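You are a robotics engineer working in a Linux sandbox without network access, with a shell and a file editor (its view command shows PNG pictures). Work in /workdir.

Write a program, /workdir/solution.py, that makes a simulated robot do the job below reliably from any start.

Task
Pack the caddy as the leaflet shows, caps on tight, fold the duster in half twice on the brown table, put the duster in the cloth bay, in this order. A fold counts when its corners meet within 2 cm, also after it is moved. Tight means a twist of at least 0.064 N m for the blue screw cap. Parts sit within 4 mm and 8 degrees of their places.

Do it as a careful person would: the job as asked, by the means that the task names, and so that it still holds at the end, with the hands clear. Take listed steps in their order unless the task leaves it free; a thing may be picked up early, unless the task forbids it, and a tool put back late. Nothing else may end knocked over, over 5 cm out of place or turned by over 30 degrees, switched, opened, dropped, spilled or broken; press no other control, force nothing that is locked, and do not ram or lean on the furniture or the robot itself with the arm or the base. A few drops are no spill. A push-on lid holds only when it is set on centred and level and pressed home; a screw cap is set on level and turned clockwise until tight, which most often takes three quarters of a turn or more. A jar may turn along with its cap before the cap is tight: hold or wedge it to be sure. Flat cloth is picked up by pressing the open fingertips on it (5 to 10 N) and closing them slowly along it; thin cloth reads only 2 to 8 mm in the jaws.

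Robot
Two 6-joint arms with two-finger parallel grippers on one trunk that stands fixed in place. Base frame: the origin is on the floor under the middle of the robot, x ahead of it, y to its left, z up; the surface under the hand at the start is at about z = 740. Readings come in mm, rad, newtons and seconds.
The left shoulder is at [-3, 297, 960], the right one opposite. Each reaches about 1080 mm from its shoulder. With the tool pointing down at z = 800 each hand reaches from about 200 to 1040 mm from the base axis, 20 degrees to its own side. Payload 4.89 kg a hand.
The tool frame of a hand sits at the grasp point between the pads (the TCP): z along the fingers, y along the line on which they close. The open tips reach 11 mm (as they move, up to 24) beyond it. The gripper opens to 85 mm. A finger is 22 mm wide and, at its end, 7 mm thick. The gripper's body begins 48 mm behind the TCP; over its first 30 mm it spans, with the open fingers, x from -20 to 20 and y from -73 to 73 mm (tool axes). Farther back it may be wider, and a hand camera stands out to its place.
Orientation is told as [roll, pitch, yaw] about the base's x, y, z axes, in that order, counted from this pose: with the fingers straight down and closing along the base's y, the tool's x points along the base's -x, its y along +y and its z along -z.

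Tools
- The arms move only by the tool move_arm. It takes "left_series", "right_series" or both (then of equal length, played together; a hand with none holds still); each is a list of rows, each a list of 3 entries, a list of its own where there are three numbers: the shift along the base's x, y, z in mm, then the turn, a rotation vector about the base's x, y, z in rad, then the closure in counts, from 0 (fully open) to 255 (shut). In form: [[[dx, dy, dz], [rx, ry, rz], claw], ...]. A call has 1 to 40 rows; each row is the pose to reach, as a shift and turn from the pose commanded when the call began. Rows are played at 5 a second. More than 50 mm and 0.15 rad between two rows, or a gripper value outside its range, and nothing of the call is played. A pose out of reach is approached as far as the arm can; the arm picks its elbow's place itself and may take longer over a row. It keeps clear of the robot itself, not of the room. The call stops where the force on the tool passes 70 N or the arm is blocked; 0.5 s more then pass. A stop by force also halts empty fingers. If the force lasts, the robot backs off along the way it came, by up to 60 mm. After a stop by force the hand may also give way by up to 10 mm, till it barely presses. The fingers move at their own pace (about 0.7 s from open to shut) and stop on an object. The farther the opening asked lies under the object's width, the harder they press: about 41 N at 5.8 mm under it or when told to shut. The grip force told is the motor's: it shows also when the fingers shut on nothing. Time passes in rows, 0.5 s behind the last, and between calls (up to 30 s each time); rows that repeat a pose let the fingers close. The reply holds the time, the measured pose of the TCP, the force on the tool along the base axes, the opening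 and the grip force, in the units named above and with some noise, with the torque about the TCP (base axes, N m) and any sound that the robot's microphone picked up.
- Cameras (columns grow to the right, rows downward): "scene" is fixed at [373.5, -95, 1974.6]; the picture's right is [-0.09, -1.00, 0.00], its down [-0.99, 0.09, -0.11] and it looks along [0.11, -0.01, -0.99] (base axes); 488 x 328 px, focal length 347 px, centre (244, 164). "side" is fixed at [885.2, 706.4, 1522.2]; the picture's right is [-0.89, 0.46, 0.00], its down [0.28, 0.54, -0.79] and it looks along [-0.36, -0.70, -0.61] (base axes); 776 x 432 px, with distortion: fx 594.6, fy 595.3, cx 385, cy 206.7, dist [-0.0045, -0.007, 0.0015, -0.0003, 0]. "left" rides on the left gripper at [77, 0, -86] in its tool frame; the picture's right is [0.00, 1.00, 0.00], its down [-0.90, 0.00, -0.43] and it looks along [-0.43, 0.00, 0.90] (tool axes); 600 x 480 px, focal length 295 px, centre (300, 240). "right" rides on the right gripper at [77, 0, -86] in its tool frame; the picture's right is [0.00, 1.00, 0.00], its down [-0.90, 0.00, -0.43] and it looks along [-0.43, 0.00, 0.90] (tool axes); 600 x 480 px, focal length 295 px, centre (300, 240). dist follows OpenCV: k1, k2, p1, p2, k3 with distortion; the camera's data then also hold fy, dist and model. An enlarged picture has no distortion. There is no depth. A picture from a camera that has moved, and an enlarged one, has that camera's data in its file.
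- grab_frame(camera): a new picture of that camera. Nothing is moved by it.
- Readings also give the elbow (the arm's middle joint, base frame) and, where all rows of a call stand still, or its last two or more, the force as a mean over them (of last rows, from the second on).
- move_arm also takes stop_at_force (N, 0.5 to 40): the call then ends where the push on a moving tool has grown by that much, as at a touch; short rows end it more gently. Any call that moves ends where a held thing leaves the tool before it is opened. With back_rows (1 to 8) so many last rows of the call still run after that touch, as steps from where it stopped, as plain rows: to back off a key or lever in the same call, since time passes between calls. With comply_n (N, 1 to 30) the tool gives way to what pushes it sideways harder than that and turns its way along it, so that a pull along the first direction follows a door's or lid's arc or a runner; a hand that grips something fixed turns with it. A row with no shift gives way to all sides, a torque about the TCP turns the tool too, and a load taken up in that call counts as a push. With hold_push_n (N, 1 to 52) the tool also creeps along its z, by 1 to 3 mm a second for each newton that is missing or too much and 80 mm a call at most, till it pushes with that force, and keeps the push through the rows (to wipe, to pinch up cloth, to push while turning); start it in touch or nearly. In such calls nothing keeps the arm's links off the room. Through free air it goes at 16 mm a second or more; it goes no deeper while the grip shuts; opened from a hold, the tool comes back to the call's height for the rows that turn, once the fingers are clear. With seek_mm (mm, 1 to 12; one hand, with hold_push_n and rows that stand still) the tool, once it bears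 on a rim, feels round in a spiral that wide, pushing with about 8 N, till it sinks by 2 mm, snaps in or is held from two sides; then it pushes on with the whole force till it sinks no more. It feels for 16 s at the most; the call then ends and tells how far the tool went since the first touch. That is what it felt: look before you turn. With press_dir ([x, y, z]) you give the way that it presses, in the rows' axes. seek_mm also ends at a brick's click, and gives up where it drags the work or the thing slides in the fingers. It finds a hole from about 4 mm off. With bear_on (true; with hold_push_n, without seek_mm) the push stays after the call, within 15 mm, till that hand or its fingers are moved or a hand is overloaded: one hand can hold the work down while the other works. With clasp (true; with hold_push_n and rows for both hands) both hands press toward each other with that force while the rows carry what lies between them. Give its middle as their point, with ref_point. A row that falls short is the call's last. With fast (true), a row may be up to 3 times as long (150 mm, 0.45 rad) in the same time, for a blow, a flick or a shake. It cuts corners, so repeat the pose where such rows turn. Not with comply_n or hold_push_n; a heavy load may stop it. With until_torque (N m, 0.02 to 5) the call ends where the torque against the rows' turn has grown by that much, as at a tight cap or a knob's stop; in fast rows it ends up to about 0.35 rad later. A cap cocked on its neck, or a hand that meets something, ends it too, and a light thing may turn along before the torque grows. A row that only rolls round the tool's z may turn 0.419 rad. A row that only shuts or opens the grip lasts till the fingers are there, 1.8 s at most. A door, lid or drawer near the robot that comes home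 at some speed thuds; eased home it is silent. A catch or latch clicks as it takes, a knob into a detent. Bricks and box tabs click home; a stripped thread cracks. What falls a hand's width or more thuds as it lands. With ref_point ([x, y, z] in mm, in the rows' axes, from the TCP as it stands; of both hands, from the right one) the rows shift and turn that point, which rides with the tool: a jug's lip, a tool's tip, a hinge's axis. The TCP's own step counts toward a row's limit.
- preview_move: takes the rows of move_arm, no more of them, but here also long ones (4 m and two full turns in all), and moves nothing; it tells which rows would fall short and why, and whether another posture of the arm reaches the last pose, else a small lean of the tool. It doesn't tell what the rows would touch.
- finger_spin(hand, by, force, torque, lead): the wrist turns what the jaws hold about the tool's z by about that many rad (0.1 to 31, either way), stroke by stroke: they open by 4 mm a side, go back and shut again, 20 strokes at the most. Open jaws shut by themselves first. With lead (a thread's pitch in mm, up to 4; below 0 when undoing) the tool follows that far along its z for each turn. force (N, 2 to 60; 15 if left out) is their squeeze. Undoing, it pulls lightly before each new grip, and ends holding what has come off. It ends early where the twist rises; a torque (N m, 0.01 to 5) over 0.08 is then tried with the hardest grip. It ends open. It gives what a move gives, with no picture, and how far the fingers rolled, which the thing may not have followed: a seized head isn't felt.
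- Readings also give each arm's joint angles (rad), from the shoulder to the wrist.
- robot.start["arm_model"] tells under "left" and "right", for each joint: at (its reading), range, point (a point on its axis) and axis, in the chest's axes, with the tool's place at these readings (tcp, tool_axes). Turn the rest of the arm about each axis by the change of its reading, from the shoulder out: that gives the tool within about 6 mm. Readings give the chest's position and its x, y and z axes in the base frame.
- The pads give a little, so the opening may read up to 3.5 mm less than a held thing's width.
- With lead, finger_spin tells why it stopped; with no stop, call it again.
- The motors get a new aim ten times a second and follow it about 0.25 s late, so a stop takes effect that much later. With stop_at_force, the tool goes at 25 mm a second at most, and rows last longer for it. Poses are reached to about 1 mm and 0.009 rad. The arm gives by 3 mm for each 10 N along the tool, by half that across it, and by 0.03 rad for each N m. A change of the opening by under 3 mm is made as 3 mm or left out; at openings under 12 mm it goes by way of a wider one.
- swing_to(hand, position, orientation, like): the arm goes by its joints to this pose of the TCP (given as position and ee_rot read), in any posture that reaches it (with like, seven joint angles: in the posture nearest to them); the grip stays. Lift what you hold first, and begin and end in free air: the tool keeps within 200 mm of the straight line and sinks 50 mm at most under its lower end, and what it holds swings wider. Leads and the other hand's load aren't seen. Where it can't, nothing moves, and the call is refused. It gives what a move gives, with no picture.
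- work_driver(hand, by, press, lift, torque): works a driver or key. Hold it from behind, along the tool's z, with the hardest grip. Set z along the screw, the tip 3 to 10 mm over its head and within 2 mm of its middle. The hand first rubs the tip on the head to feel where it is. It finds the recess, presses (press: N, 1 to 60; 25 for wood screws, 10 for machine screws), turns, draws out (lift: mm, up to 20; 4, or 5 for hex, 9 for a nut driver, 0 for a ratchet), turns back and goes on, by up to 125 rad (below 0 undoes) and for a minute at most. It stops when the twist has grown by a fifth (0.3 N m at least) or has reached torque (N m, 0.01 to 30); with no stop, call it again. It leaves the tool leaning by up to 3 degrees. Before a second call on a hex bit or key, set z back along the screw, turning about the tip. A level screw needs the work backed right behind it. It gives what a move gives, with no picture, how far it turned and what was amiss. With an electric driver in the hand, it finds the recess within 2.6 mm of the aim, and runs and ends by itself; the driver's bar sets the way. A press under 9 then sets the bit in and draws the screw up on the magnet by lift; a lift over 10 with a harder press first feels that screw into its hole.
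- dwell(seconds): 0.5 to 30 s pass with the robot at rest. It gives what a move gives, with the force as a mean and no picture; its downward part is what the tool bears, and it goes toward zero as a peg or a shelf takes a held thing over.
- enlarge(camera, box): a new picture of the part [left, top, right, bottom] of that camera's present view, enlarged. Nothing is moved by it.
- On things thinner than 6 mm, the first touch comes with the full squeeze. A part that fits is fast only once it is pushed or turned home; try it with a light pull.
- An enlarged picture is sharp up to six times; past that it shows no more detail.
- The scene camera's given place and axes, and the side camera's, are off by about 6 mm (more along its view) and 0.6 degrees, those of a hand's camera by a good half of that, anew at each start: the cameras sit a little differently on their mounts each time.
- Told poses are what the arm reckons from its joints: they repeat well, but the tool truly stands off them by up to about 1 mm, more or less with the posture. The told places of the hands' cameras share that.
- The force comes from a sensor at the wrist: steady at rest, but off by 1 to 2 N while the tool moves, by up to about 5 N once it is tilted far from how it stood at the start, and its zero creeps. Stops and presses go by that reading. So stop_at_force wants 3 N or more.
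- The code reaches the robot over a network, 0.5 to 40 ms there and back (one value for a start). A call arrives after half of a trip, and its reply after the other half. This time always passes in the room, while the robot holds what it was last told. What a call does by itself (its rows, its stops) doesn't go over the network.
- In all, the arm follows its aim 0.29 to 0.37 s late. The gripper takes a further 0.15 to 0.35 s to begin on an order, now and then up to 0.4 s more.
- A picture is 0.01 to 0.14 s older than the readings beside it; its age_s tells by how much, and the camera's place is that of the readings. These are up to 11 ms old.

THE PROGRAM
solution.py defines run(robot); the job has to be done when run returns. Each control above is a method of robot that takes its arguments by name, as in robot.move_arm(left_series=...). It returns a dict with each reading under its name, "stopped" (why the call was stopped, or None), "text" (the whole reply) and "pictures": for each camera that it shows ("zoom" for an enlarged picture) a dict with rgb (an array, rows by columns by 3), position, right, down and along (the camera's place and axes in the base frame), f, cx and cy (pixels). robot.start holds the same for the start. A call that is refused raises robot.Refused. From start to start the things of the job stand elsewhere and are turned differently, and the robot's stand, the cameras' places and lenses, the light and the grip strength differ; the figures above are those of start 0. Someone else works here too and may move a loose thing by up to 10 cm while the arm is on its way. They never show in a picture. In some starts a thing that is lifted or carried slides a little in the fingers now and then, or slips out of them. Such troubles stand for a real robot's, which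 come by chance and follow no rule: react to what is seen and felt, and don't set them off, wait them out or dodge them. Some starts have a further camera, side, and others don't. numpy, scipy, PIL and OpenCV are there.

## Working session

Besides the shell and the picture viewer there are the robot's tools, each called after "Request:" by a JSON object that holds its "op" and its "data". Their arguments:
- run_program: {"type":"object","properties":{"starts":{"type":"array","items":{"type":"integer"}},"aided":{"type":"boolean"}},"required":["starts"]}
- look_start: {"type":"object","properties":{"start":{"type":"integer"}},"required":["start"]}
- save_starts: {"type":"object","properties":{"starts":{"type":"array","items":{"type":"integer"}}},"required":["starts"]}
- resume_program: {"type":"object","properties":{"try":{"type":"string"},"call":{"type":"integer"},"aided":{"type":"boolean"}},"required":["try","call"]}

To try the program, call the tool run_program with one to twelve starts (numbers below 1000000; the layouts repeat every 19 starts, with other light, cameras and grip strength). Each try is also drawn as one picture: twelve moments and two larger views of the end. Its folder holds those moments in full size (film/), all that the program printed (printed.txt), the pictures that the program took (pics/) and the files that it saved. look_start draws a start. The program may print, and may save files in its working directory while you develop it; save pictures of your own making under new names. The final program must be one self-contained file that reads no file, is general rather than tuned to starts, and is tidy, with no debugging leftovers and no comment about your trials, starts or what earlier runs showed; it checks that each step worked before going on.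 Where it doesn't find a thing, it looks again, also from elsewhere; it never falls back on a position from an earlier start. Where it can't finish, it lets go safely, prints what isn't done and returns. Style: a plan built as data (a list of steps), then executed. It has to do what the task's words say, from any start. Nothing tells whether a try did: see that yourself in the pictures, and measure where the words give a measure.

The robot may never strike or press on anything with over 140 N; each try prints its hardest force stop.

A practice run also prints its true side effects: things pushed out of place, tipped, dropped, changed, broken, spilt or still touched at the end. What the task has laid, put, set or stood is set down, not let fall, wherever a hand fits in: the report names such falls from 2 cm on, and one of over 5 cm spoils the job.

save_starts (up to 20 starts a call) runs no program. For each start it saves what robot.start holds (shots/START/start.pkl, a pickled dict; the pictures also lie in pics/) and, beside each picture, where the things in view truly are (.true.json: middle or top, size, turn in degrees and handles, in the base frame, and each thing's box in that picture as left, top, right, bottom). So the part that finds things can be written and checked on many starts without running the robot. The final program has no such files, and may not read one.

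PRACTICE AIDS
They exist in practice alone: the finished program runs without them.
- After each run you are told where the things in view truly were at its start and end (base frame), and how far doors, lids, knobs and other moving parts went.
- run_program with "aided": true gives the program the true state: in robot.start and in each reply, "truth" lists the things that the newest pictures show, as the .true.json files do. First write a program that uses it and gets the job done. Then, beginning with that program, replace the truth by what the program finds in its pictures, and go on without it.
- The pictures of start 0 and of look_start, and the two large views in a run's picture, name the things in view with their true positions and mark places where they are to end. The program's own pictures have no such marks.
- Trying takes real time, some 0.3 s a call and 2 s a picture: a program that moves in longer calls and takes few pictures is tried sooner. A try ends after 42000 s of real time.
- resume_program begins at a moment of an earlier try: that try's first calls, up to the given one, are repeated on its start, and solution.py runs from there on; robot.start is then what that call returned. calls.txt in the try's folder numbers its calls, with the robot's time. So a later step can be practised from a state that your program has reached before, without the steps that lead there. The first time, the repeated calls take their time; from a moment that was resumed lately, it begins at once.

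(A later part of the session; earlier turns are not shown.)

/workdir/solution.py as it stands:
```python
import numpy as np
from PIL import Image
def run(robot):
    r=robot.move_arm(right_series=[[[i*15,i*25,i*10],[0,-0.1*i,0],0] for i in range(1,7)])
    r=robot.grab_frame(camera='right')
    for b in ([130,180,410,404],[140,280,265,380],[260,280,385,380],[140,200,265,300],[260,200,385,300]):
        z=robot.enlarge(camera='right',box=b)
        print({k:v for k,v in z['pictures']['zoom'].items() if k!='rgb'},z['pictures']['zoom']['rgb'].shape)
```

View /workdir/view/all_right.png

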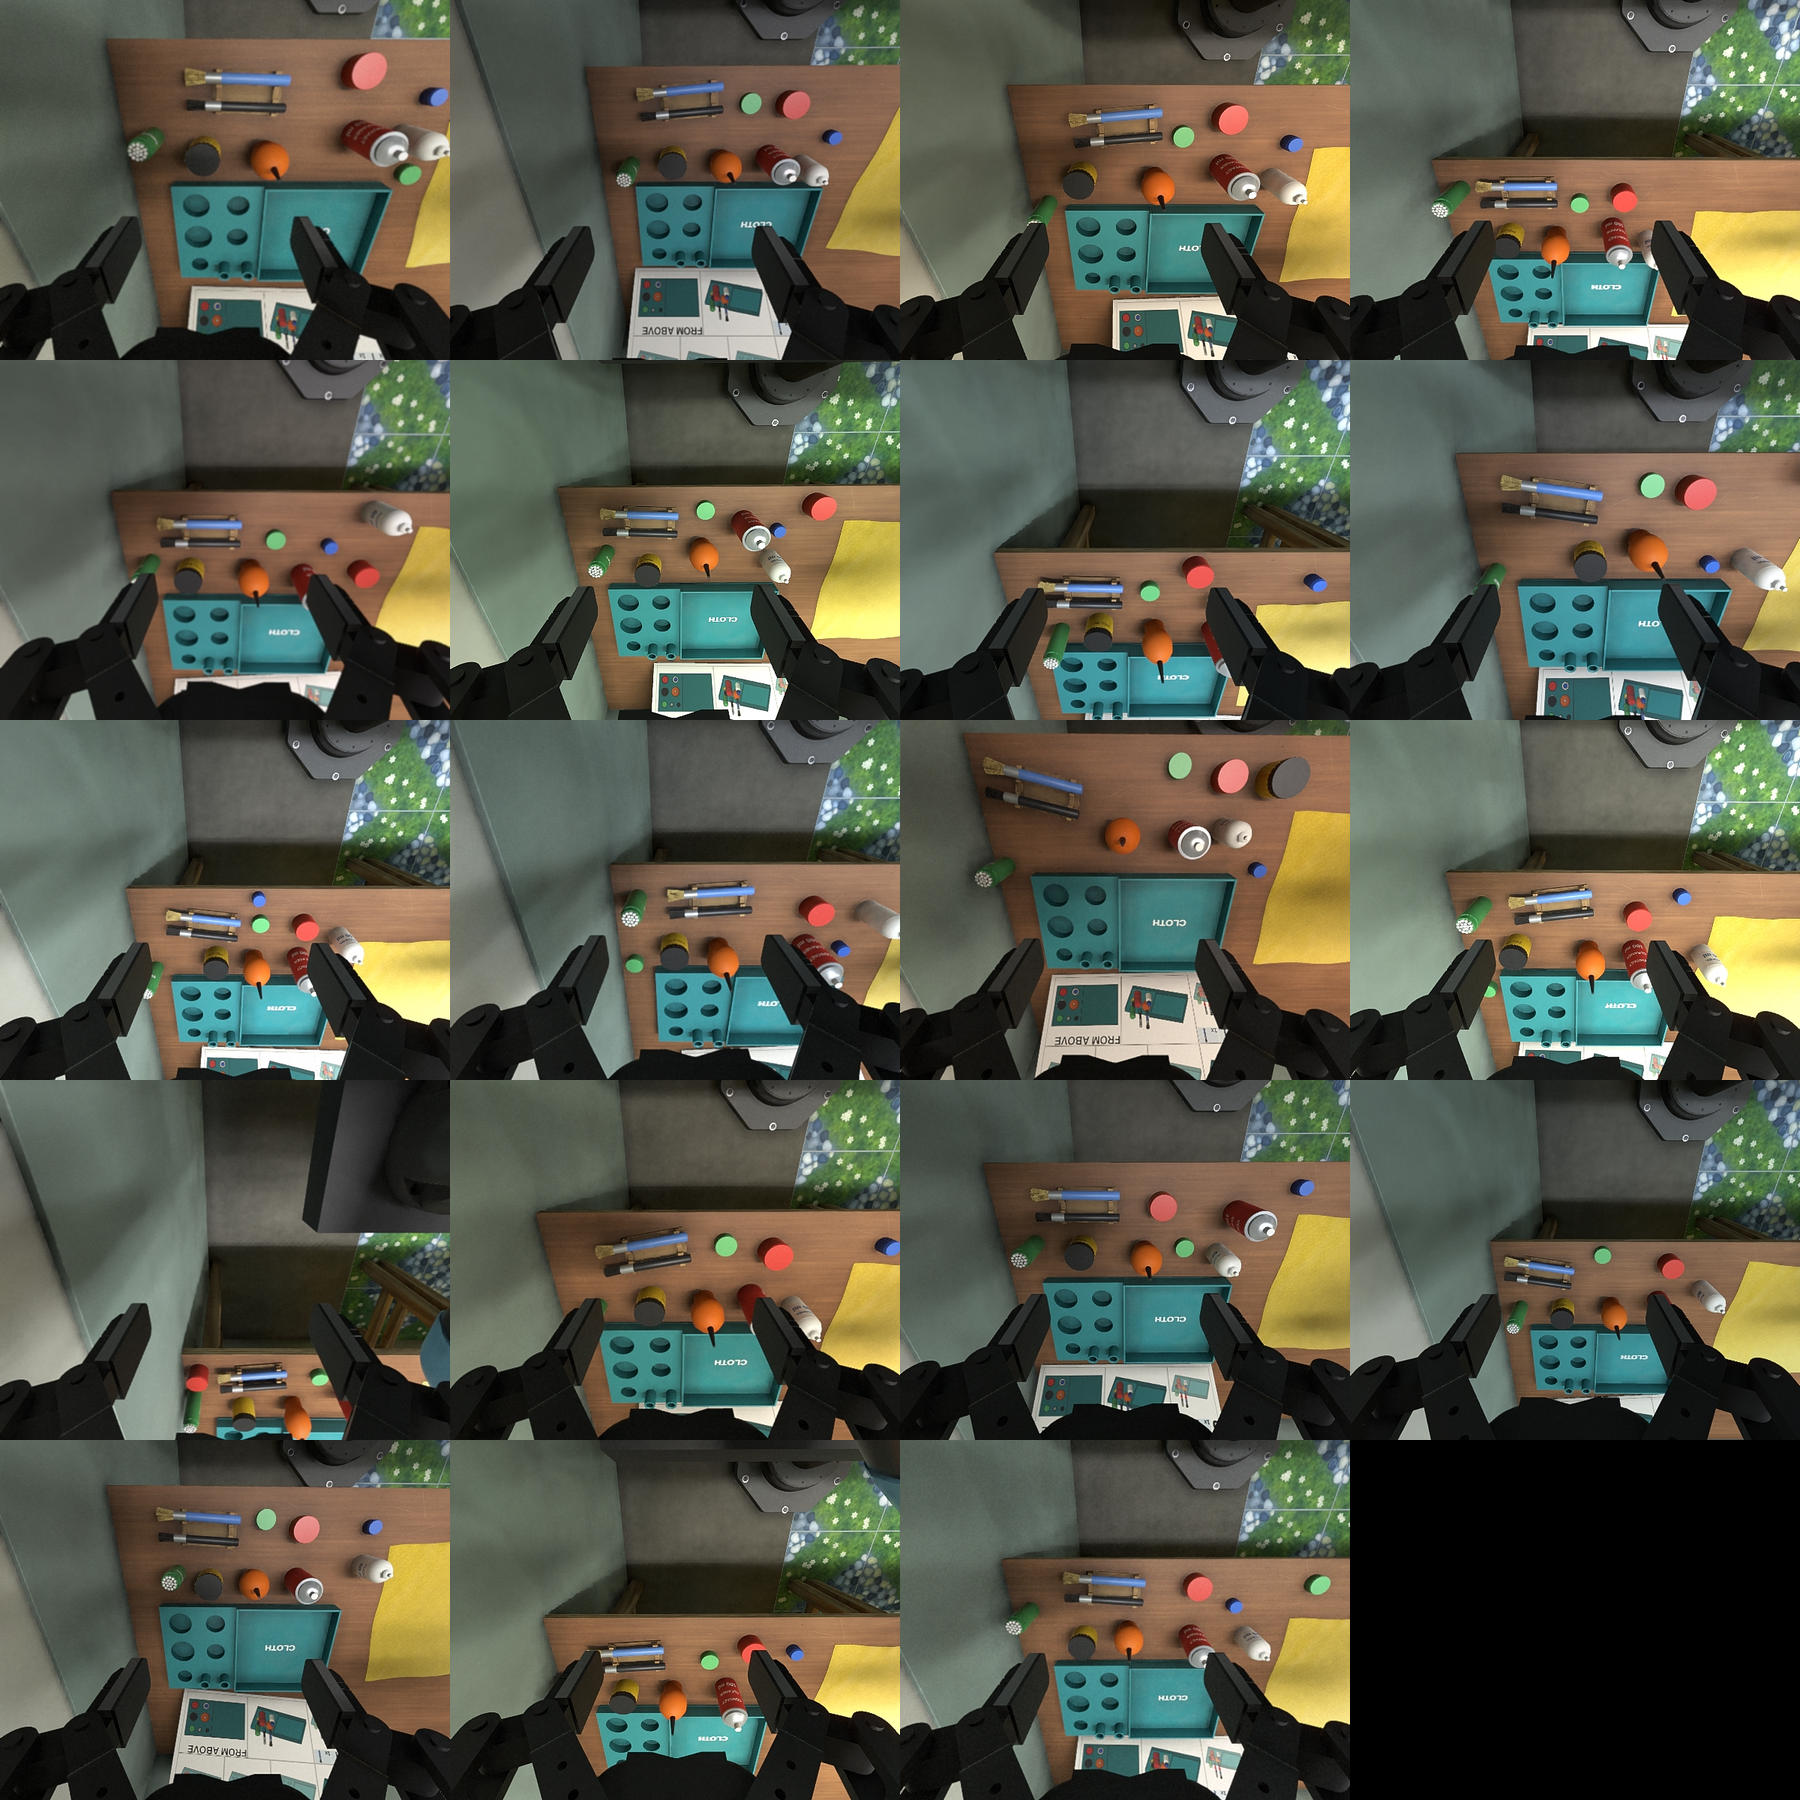

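```bash
cd /workdir; mkdir -p dev; cat > dev/mini.py <<'E'
import math, pickle
import numpy as np
from scipy.spatial.transform import Rotation as Rot
np.set_printoptions(precision=2,suppress=True,linewidth=160)
DOWN=np.diag([-1.,1.,-1.])
def rv(v): return Rot.from_rotvec(v).as_matrix()
def rx(d): return rv([math.radians(d),0,0])
def ry(d): return rv([0,math.radians(d),0])
def rz(d): return rv([0,0,math.radians(d)])
class Arm:
    def __init__(s,robot,name):
        s.robot=robot; s.name=name; s.claw=0; s.take(robot.start)
    def take(s,r):
        s.r=r; n=s.name
        s.p=np.array(r[n+'_position'],float); s.R=Rot.from_euler('xyz',r[n+'_ee_rot']).as_matrix()@DOWN
        s.f=np.array(r[n+'_force']); s.w=r[n+'_opening']; s.q=r[n+'_joint angles']; s.t=np.array(r[n+'_wrist_torque'])
        return r
    def go(s,p=None,R=None,claw=None,step=40,turn=0.12,hold=0,**kw):
        p=s.p if p is None else np.array(p,float); R=s.R if R is None else R
        if claw is not None: s.claw=claw
        d=p-s.p; w=Rot.from_matrix(R@s.R.T).as_rotvec()
        n=max(1,math.ceil(np.linalg.norm(d)/step),math.ceil(np.linalg.norm(w)/turn))
        n=min(n,40-hold)
        rows=[[list(map(float,d*min(i,n)/n)),list(map(float,w*min(i,n)/n)),s.claw] for i in range(1,n+1+hold)]
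        r=s.take(s.robot.move_arm(**{s.name+'_series':rows},**kw))
        if r['stopped']: print('STOP',r['stopped'])
        return r
    def show(s,tag=''):
        print(tag,s.p,np.degrees(Rot.from_matrix(s.R@DOWN).as_euler('xyz')),'F',s.f,'T',s.t,'w',s.w,'q',s.q)
    def pic(s,box=None):
        if box is None: p=s.robot.grab_frame(camera=s.name)['pictures'][s.name]
        else: p=s.robot.enlarge(camera=s.name,box=box)['pictures']['zoom']
        return p
E
cat > dev/e1.py <<'E'
def run(robot):
    a=Arm(robot,'right')
    a.go([380,-420,1000],rx(-45)@rz(-90)@DOWN,claw=255); a.show()
    for z in (820,950,1100,1250):
        a.go([380,-520,z]); a.go([380,-570,z])
        r=a.go([380,-720,z],stop_at_force=4,step=5); a.show(f'wall z{z}')
        a.go([380,-520,z])
    a.go([380,-420,1000]);
    r=robot.grab_frame(camera='side')
    print(r.keys())
E
cat dev/mini.py dev/e1.py > solution.py
```

```text
(no output)
```

Request:
{"op": "run_program", "data": {"starts": [0], "aided": true}}

```text
start 0: the program ran to its end; ended at 27 s after 19 calls; force stops 0; side effects: none; picture: runs/004_start0/film.png
truly, at the start (base frame, mm): dropper bottle middle [524.0, -175.0, 785.0], turned 159.0 degrees; red spray can middle [521.0, -246.0, 793.0], turned -53.0 degrees; dust blower middle [550.0, -386.0, 796.0], turned -77.0 degrees; polish jar middle [549.0, -483.0, 764.0], turned -93.0 degrees; swab tube middle [526.0, -563.0, 778.0], turned -131.0 degrees; soft dusting brush middle [442.0, -434.0, 759.0], turned -2.0 degrees; stiff flux brush middle [478.0, -435.0, 759.0], turned -2.0 degrees; blue screw cap middle [465.0, -153.0, 750.0], turned -114.0 degrees; red snap cap middle [433.0, -266.0, 755.0], turned -157.0 degrees; green push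 cap middle [587.0, -145.0, 748.0], turned 104.0 degrees; duster middle [630.0, 72.0, 741.0], its own corners [[440.0, 213.0, 742.0], [489.0, -107.0, 741.0], [809.0, -63.0, 741.0], [760.0, 256.0, 741.0]], 100% lying open; brown table top [744.0, -170.0, 740.0], turned -90.0 degrees; cloth bay top [709.0, -283.0, 746.0], turned -90.0 degrees; brush rest middle [461.0, -420.0, 749.0], turned -92.0 degrees; teal caddy middle [709.0, -360.0, 766.0], turned -90.0 degrees; label middle [652.0, 375.0, 815.0], turned -90.0 degrees
truly, at the end (base frame, mm): dropper bottle middle [524.0, -175.0, 785.0], turned 159.0 degrees; red spray can middle [521.0, -246.0, 793.0], turned -53.0 degrees; dust blower middle [550.0, -386.0, 796.0], turned -77.0 degrees; polish jar middle [549.0, -483.0, 764.0], turned -93.0 degrees; swab tube middle [526.0, -563.0, 778.0], turned -131.0 degrees; soft dusting brush middle [442.0, -434.0, 759.0], turned -2.0 degrees; stiff flux brush middle [478.0, -435.0, 759.0], turned -2.0 degrees; blue screw cap middle [465.0, -153.0, 750.0], turned -114.0 degrees; red snap cap middle [433.0, -266.0, 755.0], turned -157.0 degrees; green push cap middle [587.0, -145.0, 748.0], turned 104.0 degrees; duster middle [630.0, 72.0, 741.0], its own corners [[440.0, 213.0, 742.0], [489.0, -107.0, 741.0], [809.0, -63.0, 741.0], [760.0, 256.0, 741.0]], 100% lying open; brown table top [744.0, -170.0, 740.0], turned -90.0 degrees; cloth bay top [709.0, -283.0, 746.0], turned -90.0 degrees; brush rest middle [461.0, -420.0, 749.0], turned -92.0 degrees; teal caddy middle [709.0, -360.0, 766.0], turned -90.0 degrees; label middle [652.0, 375.0, 815.0], turned -90.0 degrees
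 [ 380.3 -419.9  999.7] [  0.11 -44.98 -89.9 ] F [0.4 1.4 0.8] T [-0.04  0.04 -0.03] w 0.0 q [0.113, -0.25, 0.0, 2.327, 1.967, 2.351, 1.728]
STOP stopped in row 6 (right hand): the force on the tool changed by as much as was asked; the commanded pose now lies on the row's line, as far along as the tool got
wall z820 [ 380.6 -588.8  819.9] [ -0.29 -44.92 -89.78] F [0.6 3.1 1.3] T [-0.03 -0.01  0.03] w 0.0 q [-0.424, 0.436, 0.0, 2.655, 3.478, 2.271, 1.002]
STOP stopped in row 6 (right hand): the force on the tool changed by as much as was asked; the commanded pose now lies on the row's line, as far along as the tool got
wall z950 [ 380.9 -588.8  949.8] [ -0.29 -44.92 -89.84] F [0.5 3.  1.4] T [-0.08 -0.01  0.03] w 0.0 q [-0.424, -0.131, 0.0, 2.564, 2.82, 2.271, 1.002]
STOP stopped in row 7 (right hand): the force on the tool changed by as much as was asked; the commanded pose now lies on the row's line, as far along as the tool got
wall z1100 [ 380.3 -594.9 1099.7] [ -0.23 -44.92 -89.78] F [0.7 2.8 1.7] T [0.   0.01 0.01] w 0.0 q [-0.443, -0.426, 0.0, 2.293, 2.271, 2.264, 0.979]
STOP stopped in row 7 (right hand): the force on the tool changed by as much as was asked; the commanded pose now lies on the row's line, as far along as the tool got
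wall z1250 [ 380.1 -594.9 1249.2] [ -0.17 -44.92 -89.78] F [0.1 3.  1.6] T [-0.09 -0.02  0.02] w 0.0 q [-0.445, -0.466, 0.0, 1.93, 1.868, 2.262, 0.977]
dict_keys(['stopped', 'text', 'taken', 'truth', 'pictures'])
```

```bash
cd /workdir; cat runs/$(ls runs | tail -1)/calls.txt | tail -3
```

```text
17 25.4 s move_arm
18 27.4 s move_arm
19 27.4 s grab_frame
```

```bash
cd /workdir; cat >> dev/mini.py <<'E'
def project(p,P):
    d=np.atleast_2d(P)-p['position']; z=d@p['along']
    return np.c_[p['cx']+p['f']*(d@p['right'])/z,p['cy']+p['f']*(d@p['down'])/z]
def zoom_at(a,P,half,base=None):
    """enlarged picture round world point P, half = half height in mm"""
    C=a.p+a.R@np.array([77,0,-86.]); M=a.R@np.array([[0,1,0],[-.903,0,-.43],[-.43,0,.903]]).T
    d=M.T@(np.array(P,float)-C); u=300+295*d[0]/d[2]; v=240+295*d[1]/d[2]; h=min(239,max(40,295*half/d[2])); w=h*1.25
    u=min(max(u,w),600-w); v=min(max(v,h),480-h)
    return a.pic([int(u-w),int(v-h),int(u+w),int(v+h)])
E
cat > dev/e2.py <<'E'
def run(robot):
    a=Arm(robot,'right'); out=[]
    def shot(tag,P,half):
        p=zoom_at(a,P,half); out.append((tag,p,a.p.copy(),a.R.copy()))
    C=[709,-460,768]
    for p,R in (([720,-420,930],DOWN),([700,-400,930],rz(-90)@DOWN),([700,-400,1000],rx(-20)@rz(-50)@DOWN),([640,-420,900],ry(-20)@DOWN),([700,-400,940],rz(60)@DOWN)):
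        a.go(p,R,hold=5); a.show(); shot('caddy',C,125)
    a.go([709,-283,950],DOWN,hold=5); shot('bay',[709,-283,760],150)
    # low views of the parts
    a.go([380,-300,1000],ry(-50)@DOWN)
    for n,P,y in (('bottle',[524,-175,785],-175),('can',[521,-246,793],-225),('blower',[550,-386,796],-370),('jar',[549,-483,764],-430),('tube',[526,-563,778],-430)):
        a.go([360,y,850],ry(-50)@DOWN,hold=5); shot(n,P,70)
    a.go([400,-400,1000],DOWN)
    a.go([480,-420,850],DOWN,hold=5); shot('brushes',[461,-430,759],75)
    a.go([470,-220,900],DOWN,hold=5); shot('redcap',[433,-266,755],40); shot('bluecap',[465,-153,750],30); shot('greencap',[587,-145,748],40)
    # claw table
    for c in (0,30,60,90,120,150,180,200,220,240,255):
        a.go(claw=c,hold=4); print('claw',c,a.w)
    for c in (0,90,150,255):
        a.go([700,-283,800],claw=c,hold=3); a.go([700,-283,765]); a.go([700,-283,745],stop_at_force=3,step=2); a.show(f'bay floor claw {c}'); a.go([700,-283,900])
    a.go([650,-250,1050],ry(-90)@DOWN,claw=0)
    for R,c in ((ry(-90)@DOWN,0),(ry(-90)@DOWN,160),(rx(90)@ry(-90)@DOWN,160)):
        a.go([650,-250,1050],R,claw=c,hold=4)
        sp=robot.start['pictures']['scene']; u,v=project(sp,a.p-a.R[:,2]*110)[0]
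        p=robot.enlarge(camera='scene',box=[int(u-90),int(v-60),int(u+90),int(v+60)])['pictures']['zoom']; out.append(('hand',p,a.p.copy(),a.R.copy()))
    pickle.dump(out,open('e2.pkl','wb'))
E
cat dev/mini.py dev/e2.py > solution.py
```

```text
(no output)
```

Request:
{"op": "run_program", "data": {"starts": [0], "aided": true}}

```text
start 0: the program ran to its end; ended at 90 s after 64 calls; force stops 1, the hardest at 70 N; side effects: none; picture: runs/005_start0/film.png
truly, at the start (base frame, mm): dropper bottle middle [524.0, -175.0, 785.0], turned 159.0 degrees; red spray can middle [521.0, -246.0, 793.0], turned -53.0 degrees; dust blower middle [550.0, -386.0, 796.0], turned -77.0 degrees; polish jar middle [549.0, -483.0, 764.0], turned -93.0 degrees; swab tube middle [526.0, -563.0, 778.0], turned -131.0 degrees; soft dusting brush middle [442.0, -434.0, 759.0], turned -2.0 degrees; stiff flux brush middle [478.0, -435.0, 759.0], turned -2.0 degrees; blue screw cap middle [465.0, -153.0, 750.0], turned -114.0 degrees; red snap cap middle [433.0, -266.0, 755.0], turned -157.0 degrees; green push cap middle [587.0, -145.0, 748.0], turned 104.0 degrees; duster middle [630.0, 72.0, 741.0], its own corners [[440.0, 213.0, 742.0], [489.0, -107.0, 741.0], [809.0, -63.0, 741.0], [760.0, 256.0, 741.0]], 100% lying open; brown table top [744.0, -170.0, 740.0], turned -90.0 degrees; cloth bay top [709.0, -283.0, 746.0], turned -90.0 degrees; brush rest middle [461.0, -420.0, 749.0], turned -92.0 degrees; teal caddy middle [709.0, -360.0, 766.0], turned -90.0 degrees; label middle [652.0, 375.0, 815.0], turned -90.0 degrees
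truly, at the end (base frame, mm): dropper bottle middle [524.0, -175.0, 785.0], turned 159.0 degrees; red spray can middle [521.0, -246.0, 793.0], turned -53.0 degrees; dust blower middle [550.0, -386.0, 796.0], turned -77.0 degrees; polish jar middle [549.0, -483.0, 764.0], turned -93.0 degrees; swab tube middle [526.0, -563.0, 778.0], turned -131.0 degrees; soft dusting brush middle [442.0, -434.0, 759.0], turned -2.0 degrees; stiff flux brush middle [478.0, -435.0, 759.0], turned -2.0 degrees; blue screw cap middle [465.0, -153.0, 750.0], turned -114.0 degrees; red snap cap middle [433.0, -266.0, 755.0], turned -157.0 degrees; green push cap middle [587.0, -145.0, 748.0], turned 104.0 degrees; duster middle [630.0, 72.0, 741.0], its own corners [[440.0, 213.0, 742.0], [489.0, -107.0, 741.0], [809.0, -63.0, 741.0], [760.0, 256.0, 741.0]], 100% lying open; brown table top [744.0, -170.0, 740.0], turned -90.0 degrees; cloth bay top [709.0, -283.0, 746.0], turned -90.0 degrees; teal caddy middle [709.0, -360.0, 766.0], turned -90.0 degrees; cleaning kit leaflet middle [967.0, -317.0, 873.0], turned -92.0 degrees; brush rest middle [461.0, -420.0, 749.0], turned -92.0 degrees
 [ 720.1 -419.7  929.9] [ 0.11  0.   -0.11] F [ 0.2  0.1 -0.2] T [-0.02  0.03  0.01] w 85.2 q [-0.204, 0.468, 0.0, 1.543, 2.011, 1.569, -0.202]
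 [ 699.7 -400.6  929.8] [  0.    -0.11 -89.78] F [ 0.3 -0.1 -0.4] T [0.01 0.05 0.01] w 85.2 q [-0.18, 0.424, 0.0, 1.611, 2.037, 1.573, 1.388]
 [ 700.1 -399.3 1000.3] [-13.29 -15.01 -48.24] F [-0.1  0.7  0.3] T [-0.09 -0.02  0.  ] w 85.2 q [-0.049, 0.396, 0.0, 1.501, 1.909, 1.92, 0.824]
 [ 639.9 -420.1  900.5] [  0.11 -20.11  -0.4 ] F [-1.   0.5  1. ] T [-0.09 -0.07 -0.03] w 85.2 q [-0.274, 0.253, 0.0, 2.103, 2.697, 1.478, -0.25]
 [ 700.  -399.9  939.8] [ 0.    0.11 59.99] F [ 0.1  0.3 -0.3] T [-0.06  0.01  0.  ] w 85.2 q [-0.178, 0.417, 0.0, 1.595, 2.011, 1.573, -1.225]
claw 0 85.2
claw 30 75.1
claw 60 65.2
claw 90 55.2
claw 120 45.1
claw 150 35.2
claw 180 25.2
claw 200 18.0
claw 220 11.2
claw 240 4.3
claw 255 0.0
STOP stopped in row 7 (right hand): the force on the tool changed by as much as was asked; the commanded pose now lies on the row's line, as far along as the tool got
bay floor claw 0 [ 699.8 -283.2  757. ] [-0.4  -0.11  0.11] F [ 0.  -0.3  1.1] T [0.03 0.06 0.03] w 85.2 q [0.007, 0.698, 0.0, 1.693, 2.395, 1.578, 0.005]
STOP stopped in row 2 (right hand): the force on the tool changed by as much as was asked; the commanded pose now lies on the row's line, as far along as the tool got
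bay floor claw 90 [ 699.5 -282.8  765.8] [-0.29  0.    0.06] F [-0.1  0.2 -0.2] T [-0.04 -0.01  0.  ] w 55.2 q [0.007, 0.682, 0.0, 1.689, 2.372, 1.576, 0.005]
STOP stopped in row 2 (right hand): the force on the tool changed by as much as was asked; the commanded pose now lies on the row's line, as far along as the tool got
bay floor claw 150 [ 699.5 -282.2  769. ] [-0.29  0.    0.06] F [-0.1  1.1  2.4] T [-0.03 -0.01  0.  ] w 34.8 q [0.007, 0.677, 0.0, 1.689, 2.367, 1.576, 0.005]
STOP stopped in row 1 (right hand): the force on the tool passed its limit at 70 N (the readings are from after the stop); the commanded pose is now the measured one
STOP stopped in row 3 (right hand): the force on the tool changed by as much as was asked; the commanded pose now lies on the row's line, as far along as the tool got
bay floor claw 255 [ 699.5 -283.1  769.8] [-0.23  0.29  0.11] F [0.5 0.2 0.3] T [-0.04  0.01  0.01] w 0.0 q [0.007, 0.677, 0.0, 1.686, 2.356, 1.574, 0.003]
```

```bash
cd /workdir; ls runs/005_start0; cat > tools/mont.py <<'E'
import sys
from PIL import Image, ImageDraw
def mont(ims,out,cols=3,w=600,labels=None):
    ims=[Image.open(i) if isinstance(i,str) else (i if isinstance(i,Image.Image) else Image.fromarray(i)) for i in ims]
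    h=max(int(round(i.height*w/i.width)) for i in ims); rows=(len(ims)+cols-1)//cols
    W=Image.new('RGB',(w*min(cols,len(ims)),h*rows))
    for k,i in enumerate(ims):
        j=i.convert('RGB').resize((w,int(round(i.height*w/i.width))),Image.LANCZOS)
        if labels: ImageDraw.Draw(j).text((3,3),str(labels[k]),fill=(255,255,0))
        W.paste(j,((k%cols)*w,(k//cols)*h))
    W.save(out)
if __name__=='__main__':
    fs=sys.argv[4:]
    mont(fs,sys.argv[1],int(sys.argv[2]),int(sys.argv[3]),[f.split('/')[-1][:-4] for f in fs])
E
python3 -c "
import pickle,sys; sys.path.insert(0,'tools')
from mont import mont
o=pickle.load(open('runs/005_start0/e2.pkl','rb'))
mont([x[1]['rgb'] for x in o[:6]],'view/a.png'); mont([x[1]['rgb'] for x in o[6:15]],'view/b.png'); mont([x[1]['rgb'] for x in o[15:]],'view/c.png')"
```

```text
calls.txt
e2.pkl
film
film.png
pics
printed.txt
solution.py
```

View /workdir/view/a.png

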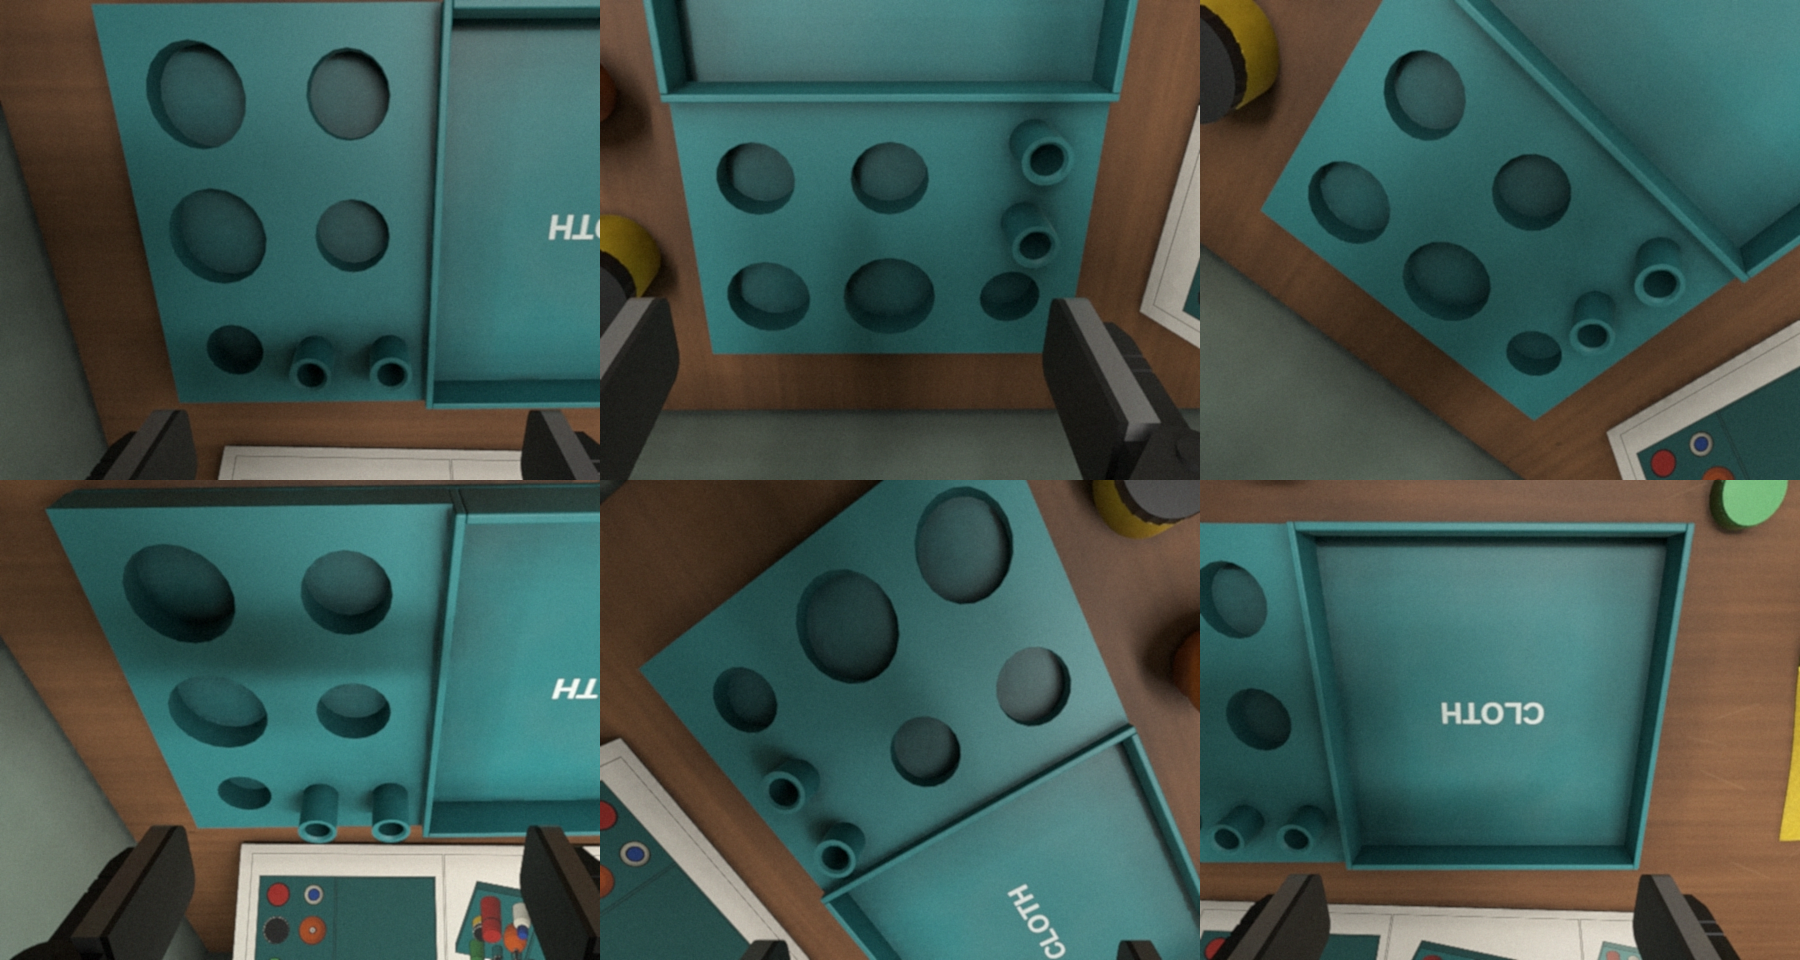

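View /workdir/view/b.png

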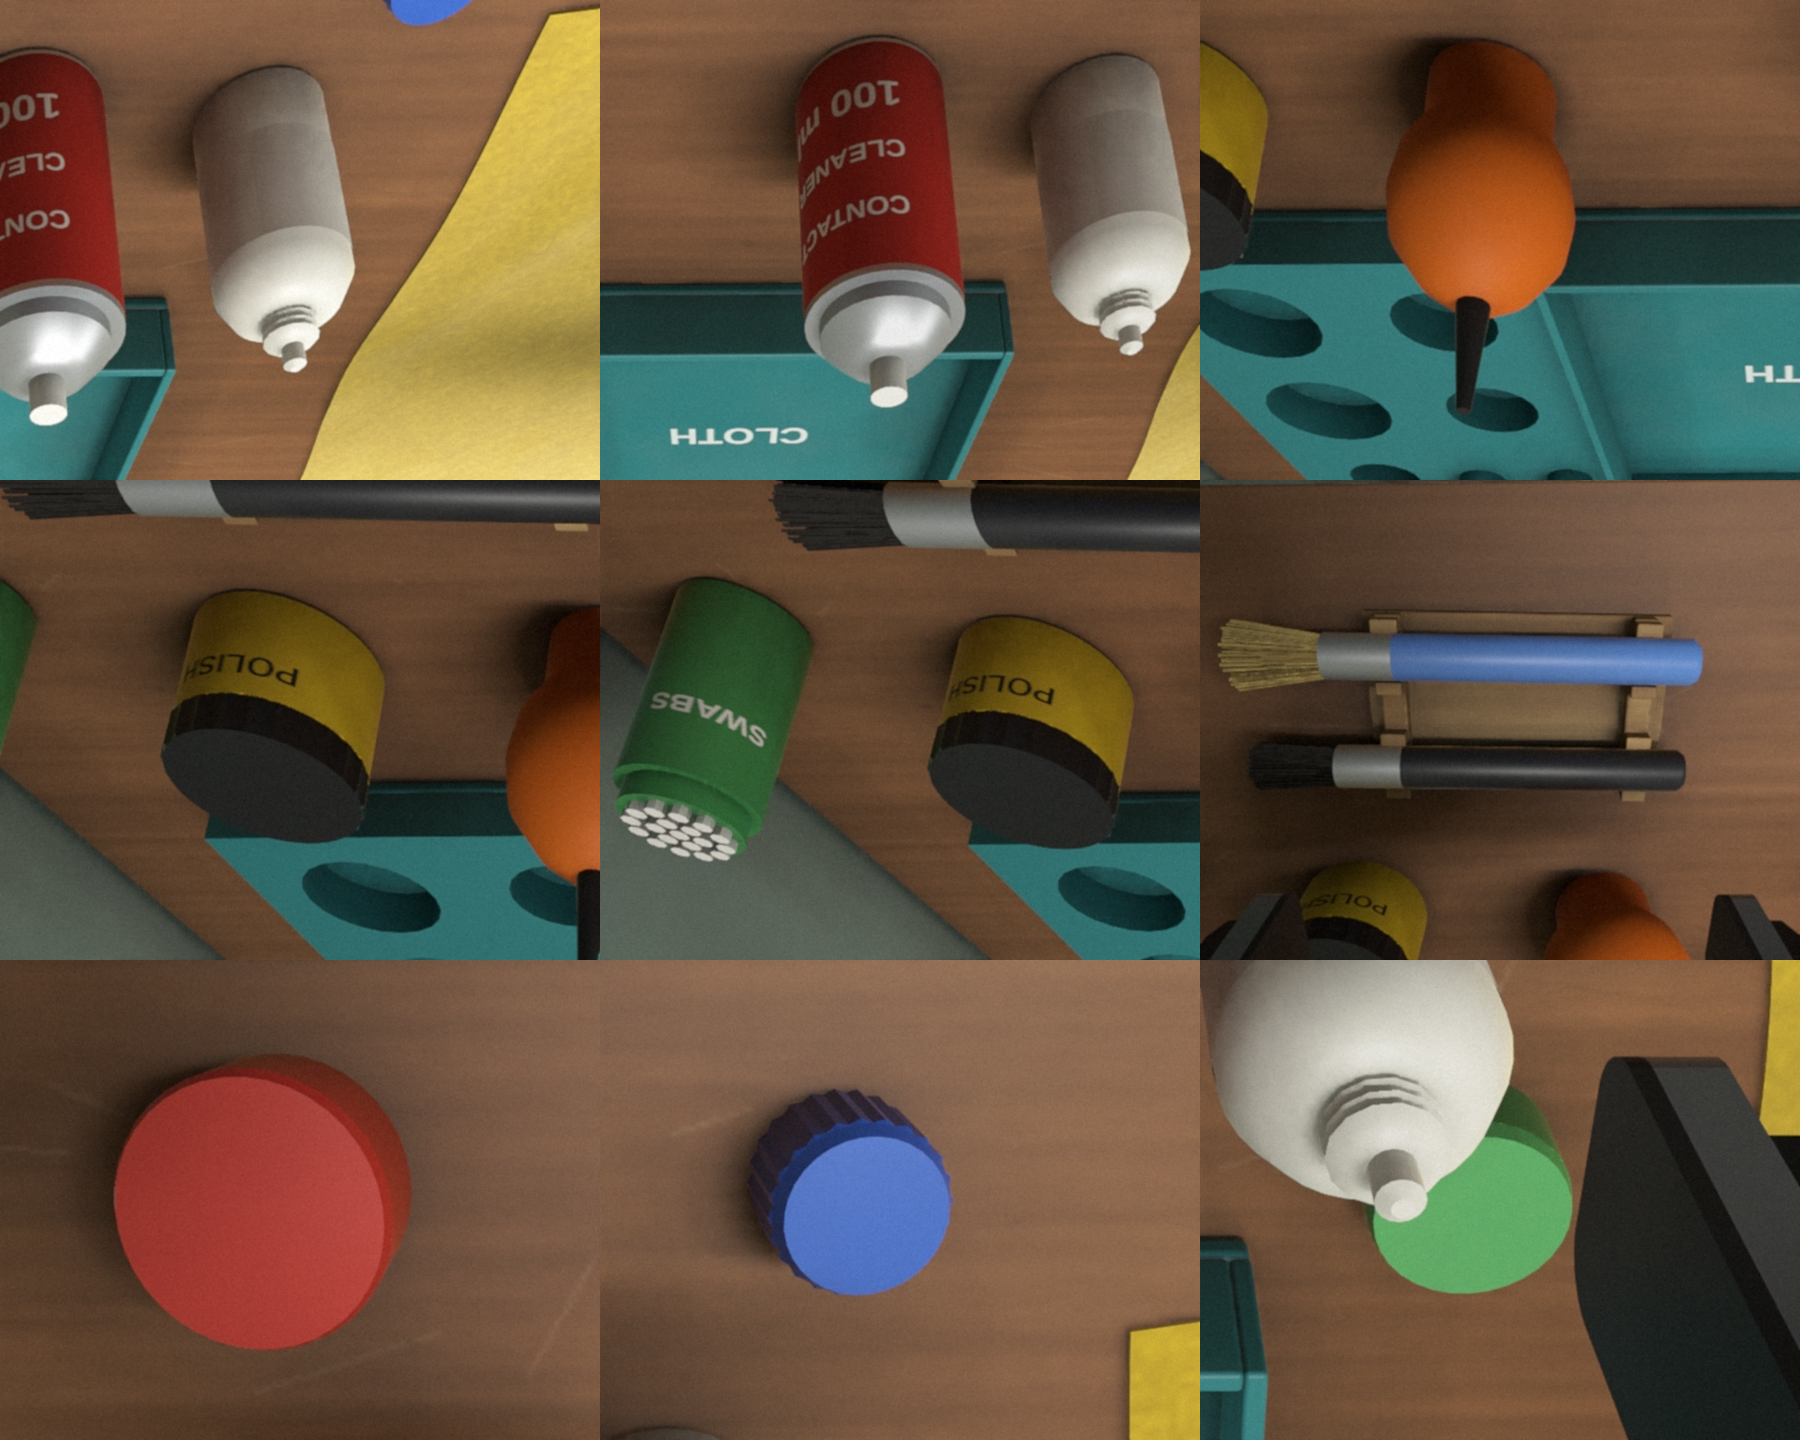

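View /workdir/view/c.png

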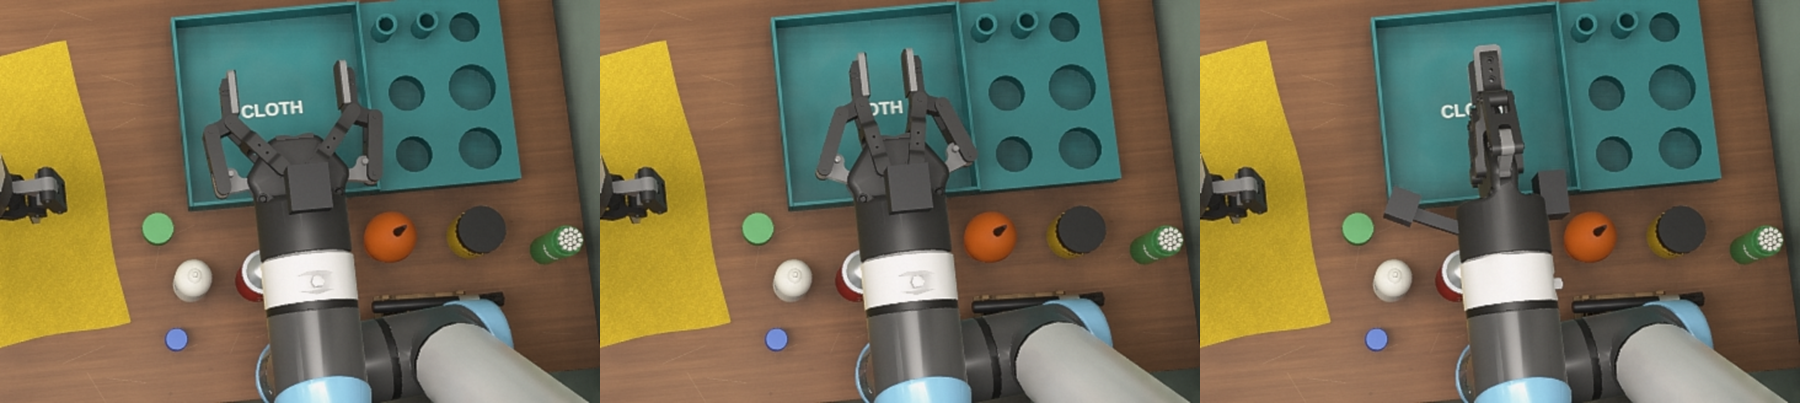

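```bash
cd /workdir; cat > dev/geo.py <<'E'
import pickle,sys,math,numpy as np,cv2
sys.path.insert(0,'/workdir/tools'); from mont import mont
from scipy.spatial.transform import Rotation as Rot
from scipy.optimize import least_squares
from scipy.ndimage import map_coordinates
np.set_printoptions(precision=2,suppress=True,linewidth=160)
def pose(p,m):
    A=np.array([p['right'],p['down'],p['along']]); U,_,Vt=np.linalg.svd(A); A=U@Vt
    return p['position']+m[:3]@A, Rot.from_rotvec(m[3:]/300).as_matrix().T@A
def proj(p,m,P):
    o,A=pose(p,m); d=(P-o)@A.T
    return np.c_[p['cx']+p['f']*d[:,0]/d[:,2],p['cy']+p['f']*d[:,1]/d[:,2]]
def plane(p,m,uv,z):
    o,A=pose(p,m); uv=np.atleast_2d(uv); d=np.c_[(uv[:,0]-p['cx'])/p['f'],(uv[:,1]-p['cy'])/p['f'],np.ones(len(uv))]@A
    return o+d*((z-o[2])/d[:,2])[:,None]
def prep(p):
    return cv2.GaussianBlur(np.log(p['rgb'].astype(np.float32)+12),(0,0),1.0)
def edges(img,uv,n,k):
    s=np.arange(-k-1,k+1.01,.5); pts=uv[:,None]+s[None,:,None]*n[:,None]-.5
    pr=cv2.remap(img,pts[...,0].astype(np.float32),pts[...,1].astype(np.float32),cv2.INTER_LINEAR,borderMode=cv2.BORDER_REPLICATE)
    g=np.linalg.norm(pr[:,2:]-pr[:,:-2],axis=2); s=s[1:-1]
    i=np.argmax((g*np.exp(-.5*(s/k)**2))[:,1:-1],1)+1; r=np.arange(len(uv))
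    a,b,c=g[r,i-1],g[r,i],g[r,i+1]; ok=(b>=a)&(b>=c)&(b>.025)&(uv[:,0]>3)&(uv[:,0]<597)&(uv[:,1]>3)&(uv[:,1]<477)
    off=s[i]+.5*np.clip(.5*(a-c)/np.minimum(a-2*b+c,-1e-9),-1,1)
    return off,ok
if __name__=='__main__':
    o=pickle.load(open('/workdir/runs/005_start0/e2.pkl','rb')); V=[x[1] for x in o[:6]]
    m=np.zeros(6)
    print(plane(V[0],m,[[196,94],[348,94],[218,235],[352,235],[235,349],[93,4],[181,401]],762)-[709,-360,0]); print(plane(V[0],m,[[311,373],[390,373]],792)-[709,-360,0])
    H=plane(V[0],m,[[196,94],[348,94],[218,235],[352,235],[235,349]],762)[:,:2]; S=plane(V[0],m,[[311,373],[390,373]],792)[:,:2]
    x=np.r_[m,H.ravel(),[24,20.5,26.5,21,17.5],762,S.ravel(),[8,8,12.5,12.5],792, 604,814,-540, -180,-386,772]
    th=np.linspace(0,2*np.pi,48,endpoint=False)
    def model(x):
        P=[];T=[]
        def circ(c,r,z):
            P.append(np.c_[c[0]+r*np.cos(th),c[1]+r*np.sin(th),np.full(len(th),z)]);T.append(np.c_[-np.sin(th),np.cos(th),0*th])
        def line(a,b,n=30):
            a=np.array(a);b=np.array(b);P.append(a+np.linspace(.05,.95,n)[:,None]*(b-a));T.append(np.tile((b-a)/np.linalg.norm(b-a),(n,1)))
        for i in range(5): circ(x[6+2*i:8+2*i],x[16+i],x[21])
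        for i in range(2): circ(x[22+2*i:24+2*i],x[26+i],x[30]); circ(x[22+2*i:24+2*i],x[28+i],x[30])
        x0,x1,y0,y1,yb,zb=x[31:37]; z=x[21]
        line([x0,y0,z],[x1,y0,z]);line([x0,y0,z],[x0,yb,z]);line([x1,y0,z],[x1,yb,z])
        line([x0,yb,zb],[x0,y1,zb]);line([x1,yb,zb],[x1,y1,zb]);line([x0,y1,zb],[x1,y1,zb]);line([x0,yb,zb],[x1,yb,zb])
        return np.vstack(P),np.vstack(T)
    I=[prep(v) for v in V]
    for k in (14,10,8,6,4,3,3,2.5,2.5):
        P,T=model(x); obs=[]
        for v,im in zip(V,I):
            uv=proj(v,x[:6],P); t=proj(v,x[:6],P+T*.1)-uv; t/=np.linalg.norm(t,axis=1)[:,None]; n=np.c_[t[:,1],-t[:,0]]
            off,ok=edges(im,uv,n,k); obs.append((ok,(uv+off[:,None]*n)[ok],n[ok]))
        def res(x):
            P,_=model(x)
            return np.concatenate([((proj(v,x[:6],P[ok])-q)*n).sum(1) for v,(ok,q,n) in zip(V,obs)]+[x[:6]*.3])
        r=least_squares(res,x,loss='cauchy',f_scale=max(.5,k/5)); x=r.x
        print(k,np.median(abs(r.fun)),x[:6])
    c=np.array([(x[31]+x[32])/2,(x[33]+x[34])/2]); print('centre',c)
    print('holes',x[6:16].reshape(5,2)-c,x[16:22]);print('sock',x[22:26].reshape(2,2)-c,x[26:31]);print(x[31:33]-c[0],x[33:36]-c[1],x[36])
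    np.save('/workdir/dev/m0.npy',x[:6])
    ims=[]
    for v in V:
        im=v['rgb'].copy()
        for u in proj(v,x[:6],model(x)[0]): cv2.circle(im,(int(u[0]),int(u[1])),1,(255,0,0),-1)
        ims.append(im)
    mont(ims,'/workdir/view/a.png',3,500)
E
python3 dev/geo.py
```

```text
[[ -68.48 -145.56  762.  ]
 [ -68.34  -74.17  762.  ]
 [  -1.45 -144.92  762.  ]
 [  -1.3   -74.    762.  ]
 [  66.58 -144.73  762.  ]
 [-103.97 -184.87  762.  ]
 [ 102.95 -183.02  762.  ]]
[[ 65.44 -96.09 792.  ]
 [ 65.55 -54.   792.  ]]
14 0.6606972830716029 [ 4.6   0.19 -3.47 -0.46  0.67  0.98]
10 0.3285258610089929 [ 4.16  0.54 -3.58 -0.13  1.42  0.86]
8 0.31615187784163223 [ 4.22  0.63 -3.6  -0.08  1.34  0.89]
6 0.30288270296057357 [ 4.32  0.69 -3.59 -0.02  1.23  0.91]
4 0.2714788540879499 [ 4.44  0.86 -3.62  0.1   1.11  0.89]
3 0.23541727659009234 [ 4.43  0.94 -3.66  0.16  1.13  0.84]
3 0.2355635654928917 [ 4.45  0.97 -3.67  0.2   1.11  0.85]
2.5 0.21084801947823006 [ 4.51  1.02 -3.67  0.26  1.05  0.84]
2.5 0.21452257778503409 [ 4.52  1.05 -3.65  0.28  1.05  0.85]
centre [ 708.67 -361.21]
holes [[ -67.86 -139.71]
 [ -68.07  -67.53]
 [   0.19 -139.46]
 [  -0.05  -67.34]
 [  68.23 -139.16]] [ 23.15  19.65  25.58  19.6   16.55 762.7 ]
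sock [[ 70.   -90.9 ]
 [ 69.83 -46.92]] [  7.44   7.39   7.44   7.39 789.63]
[-105.43  105.43] [-179.93  179.93  -23.55] 763.6984742690668
```

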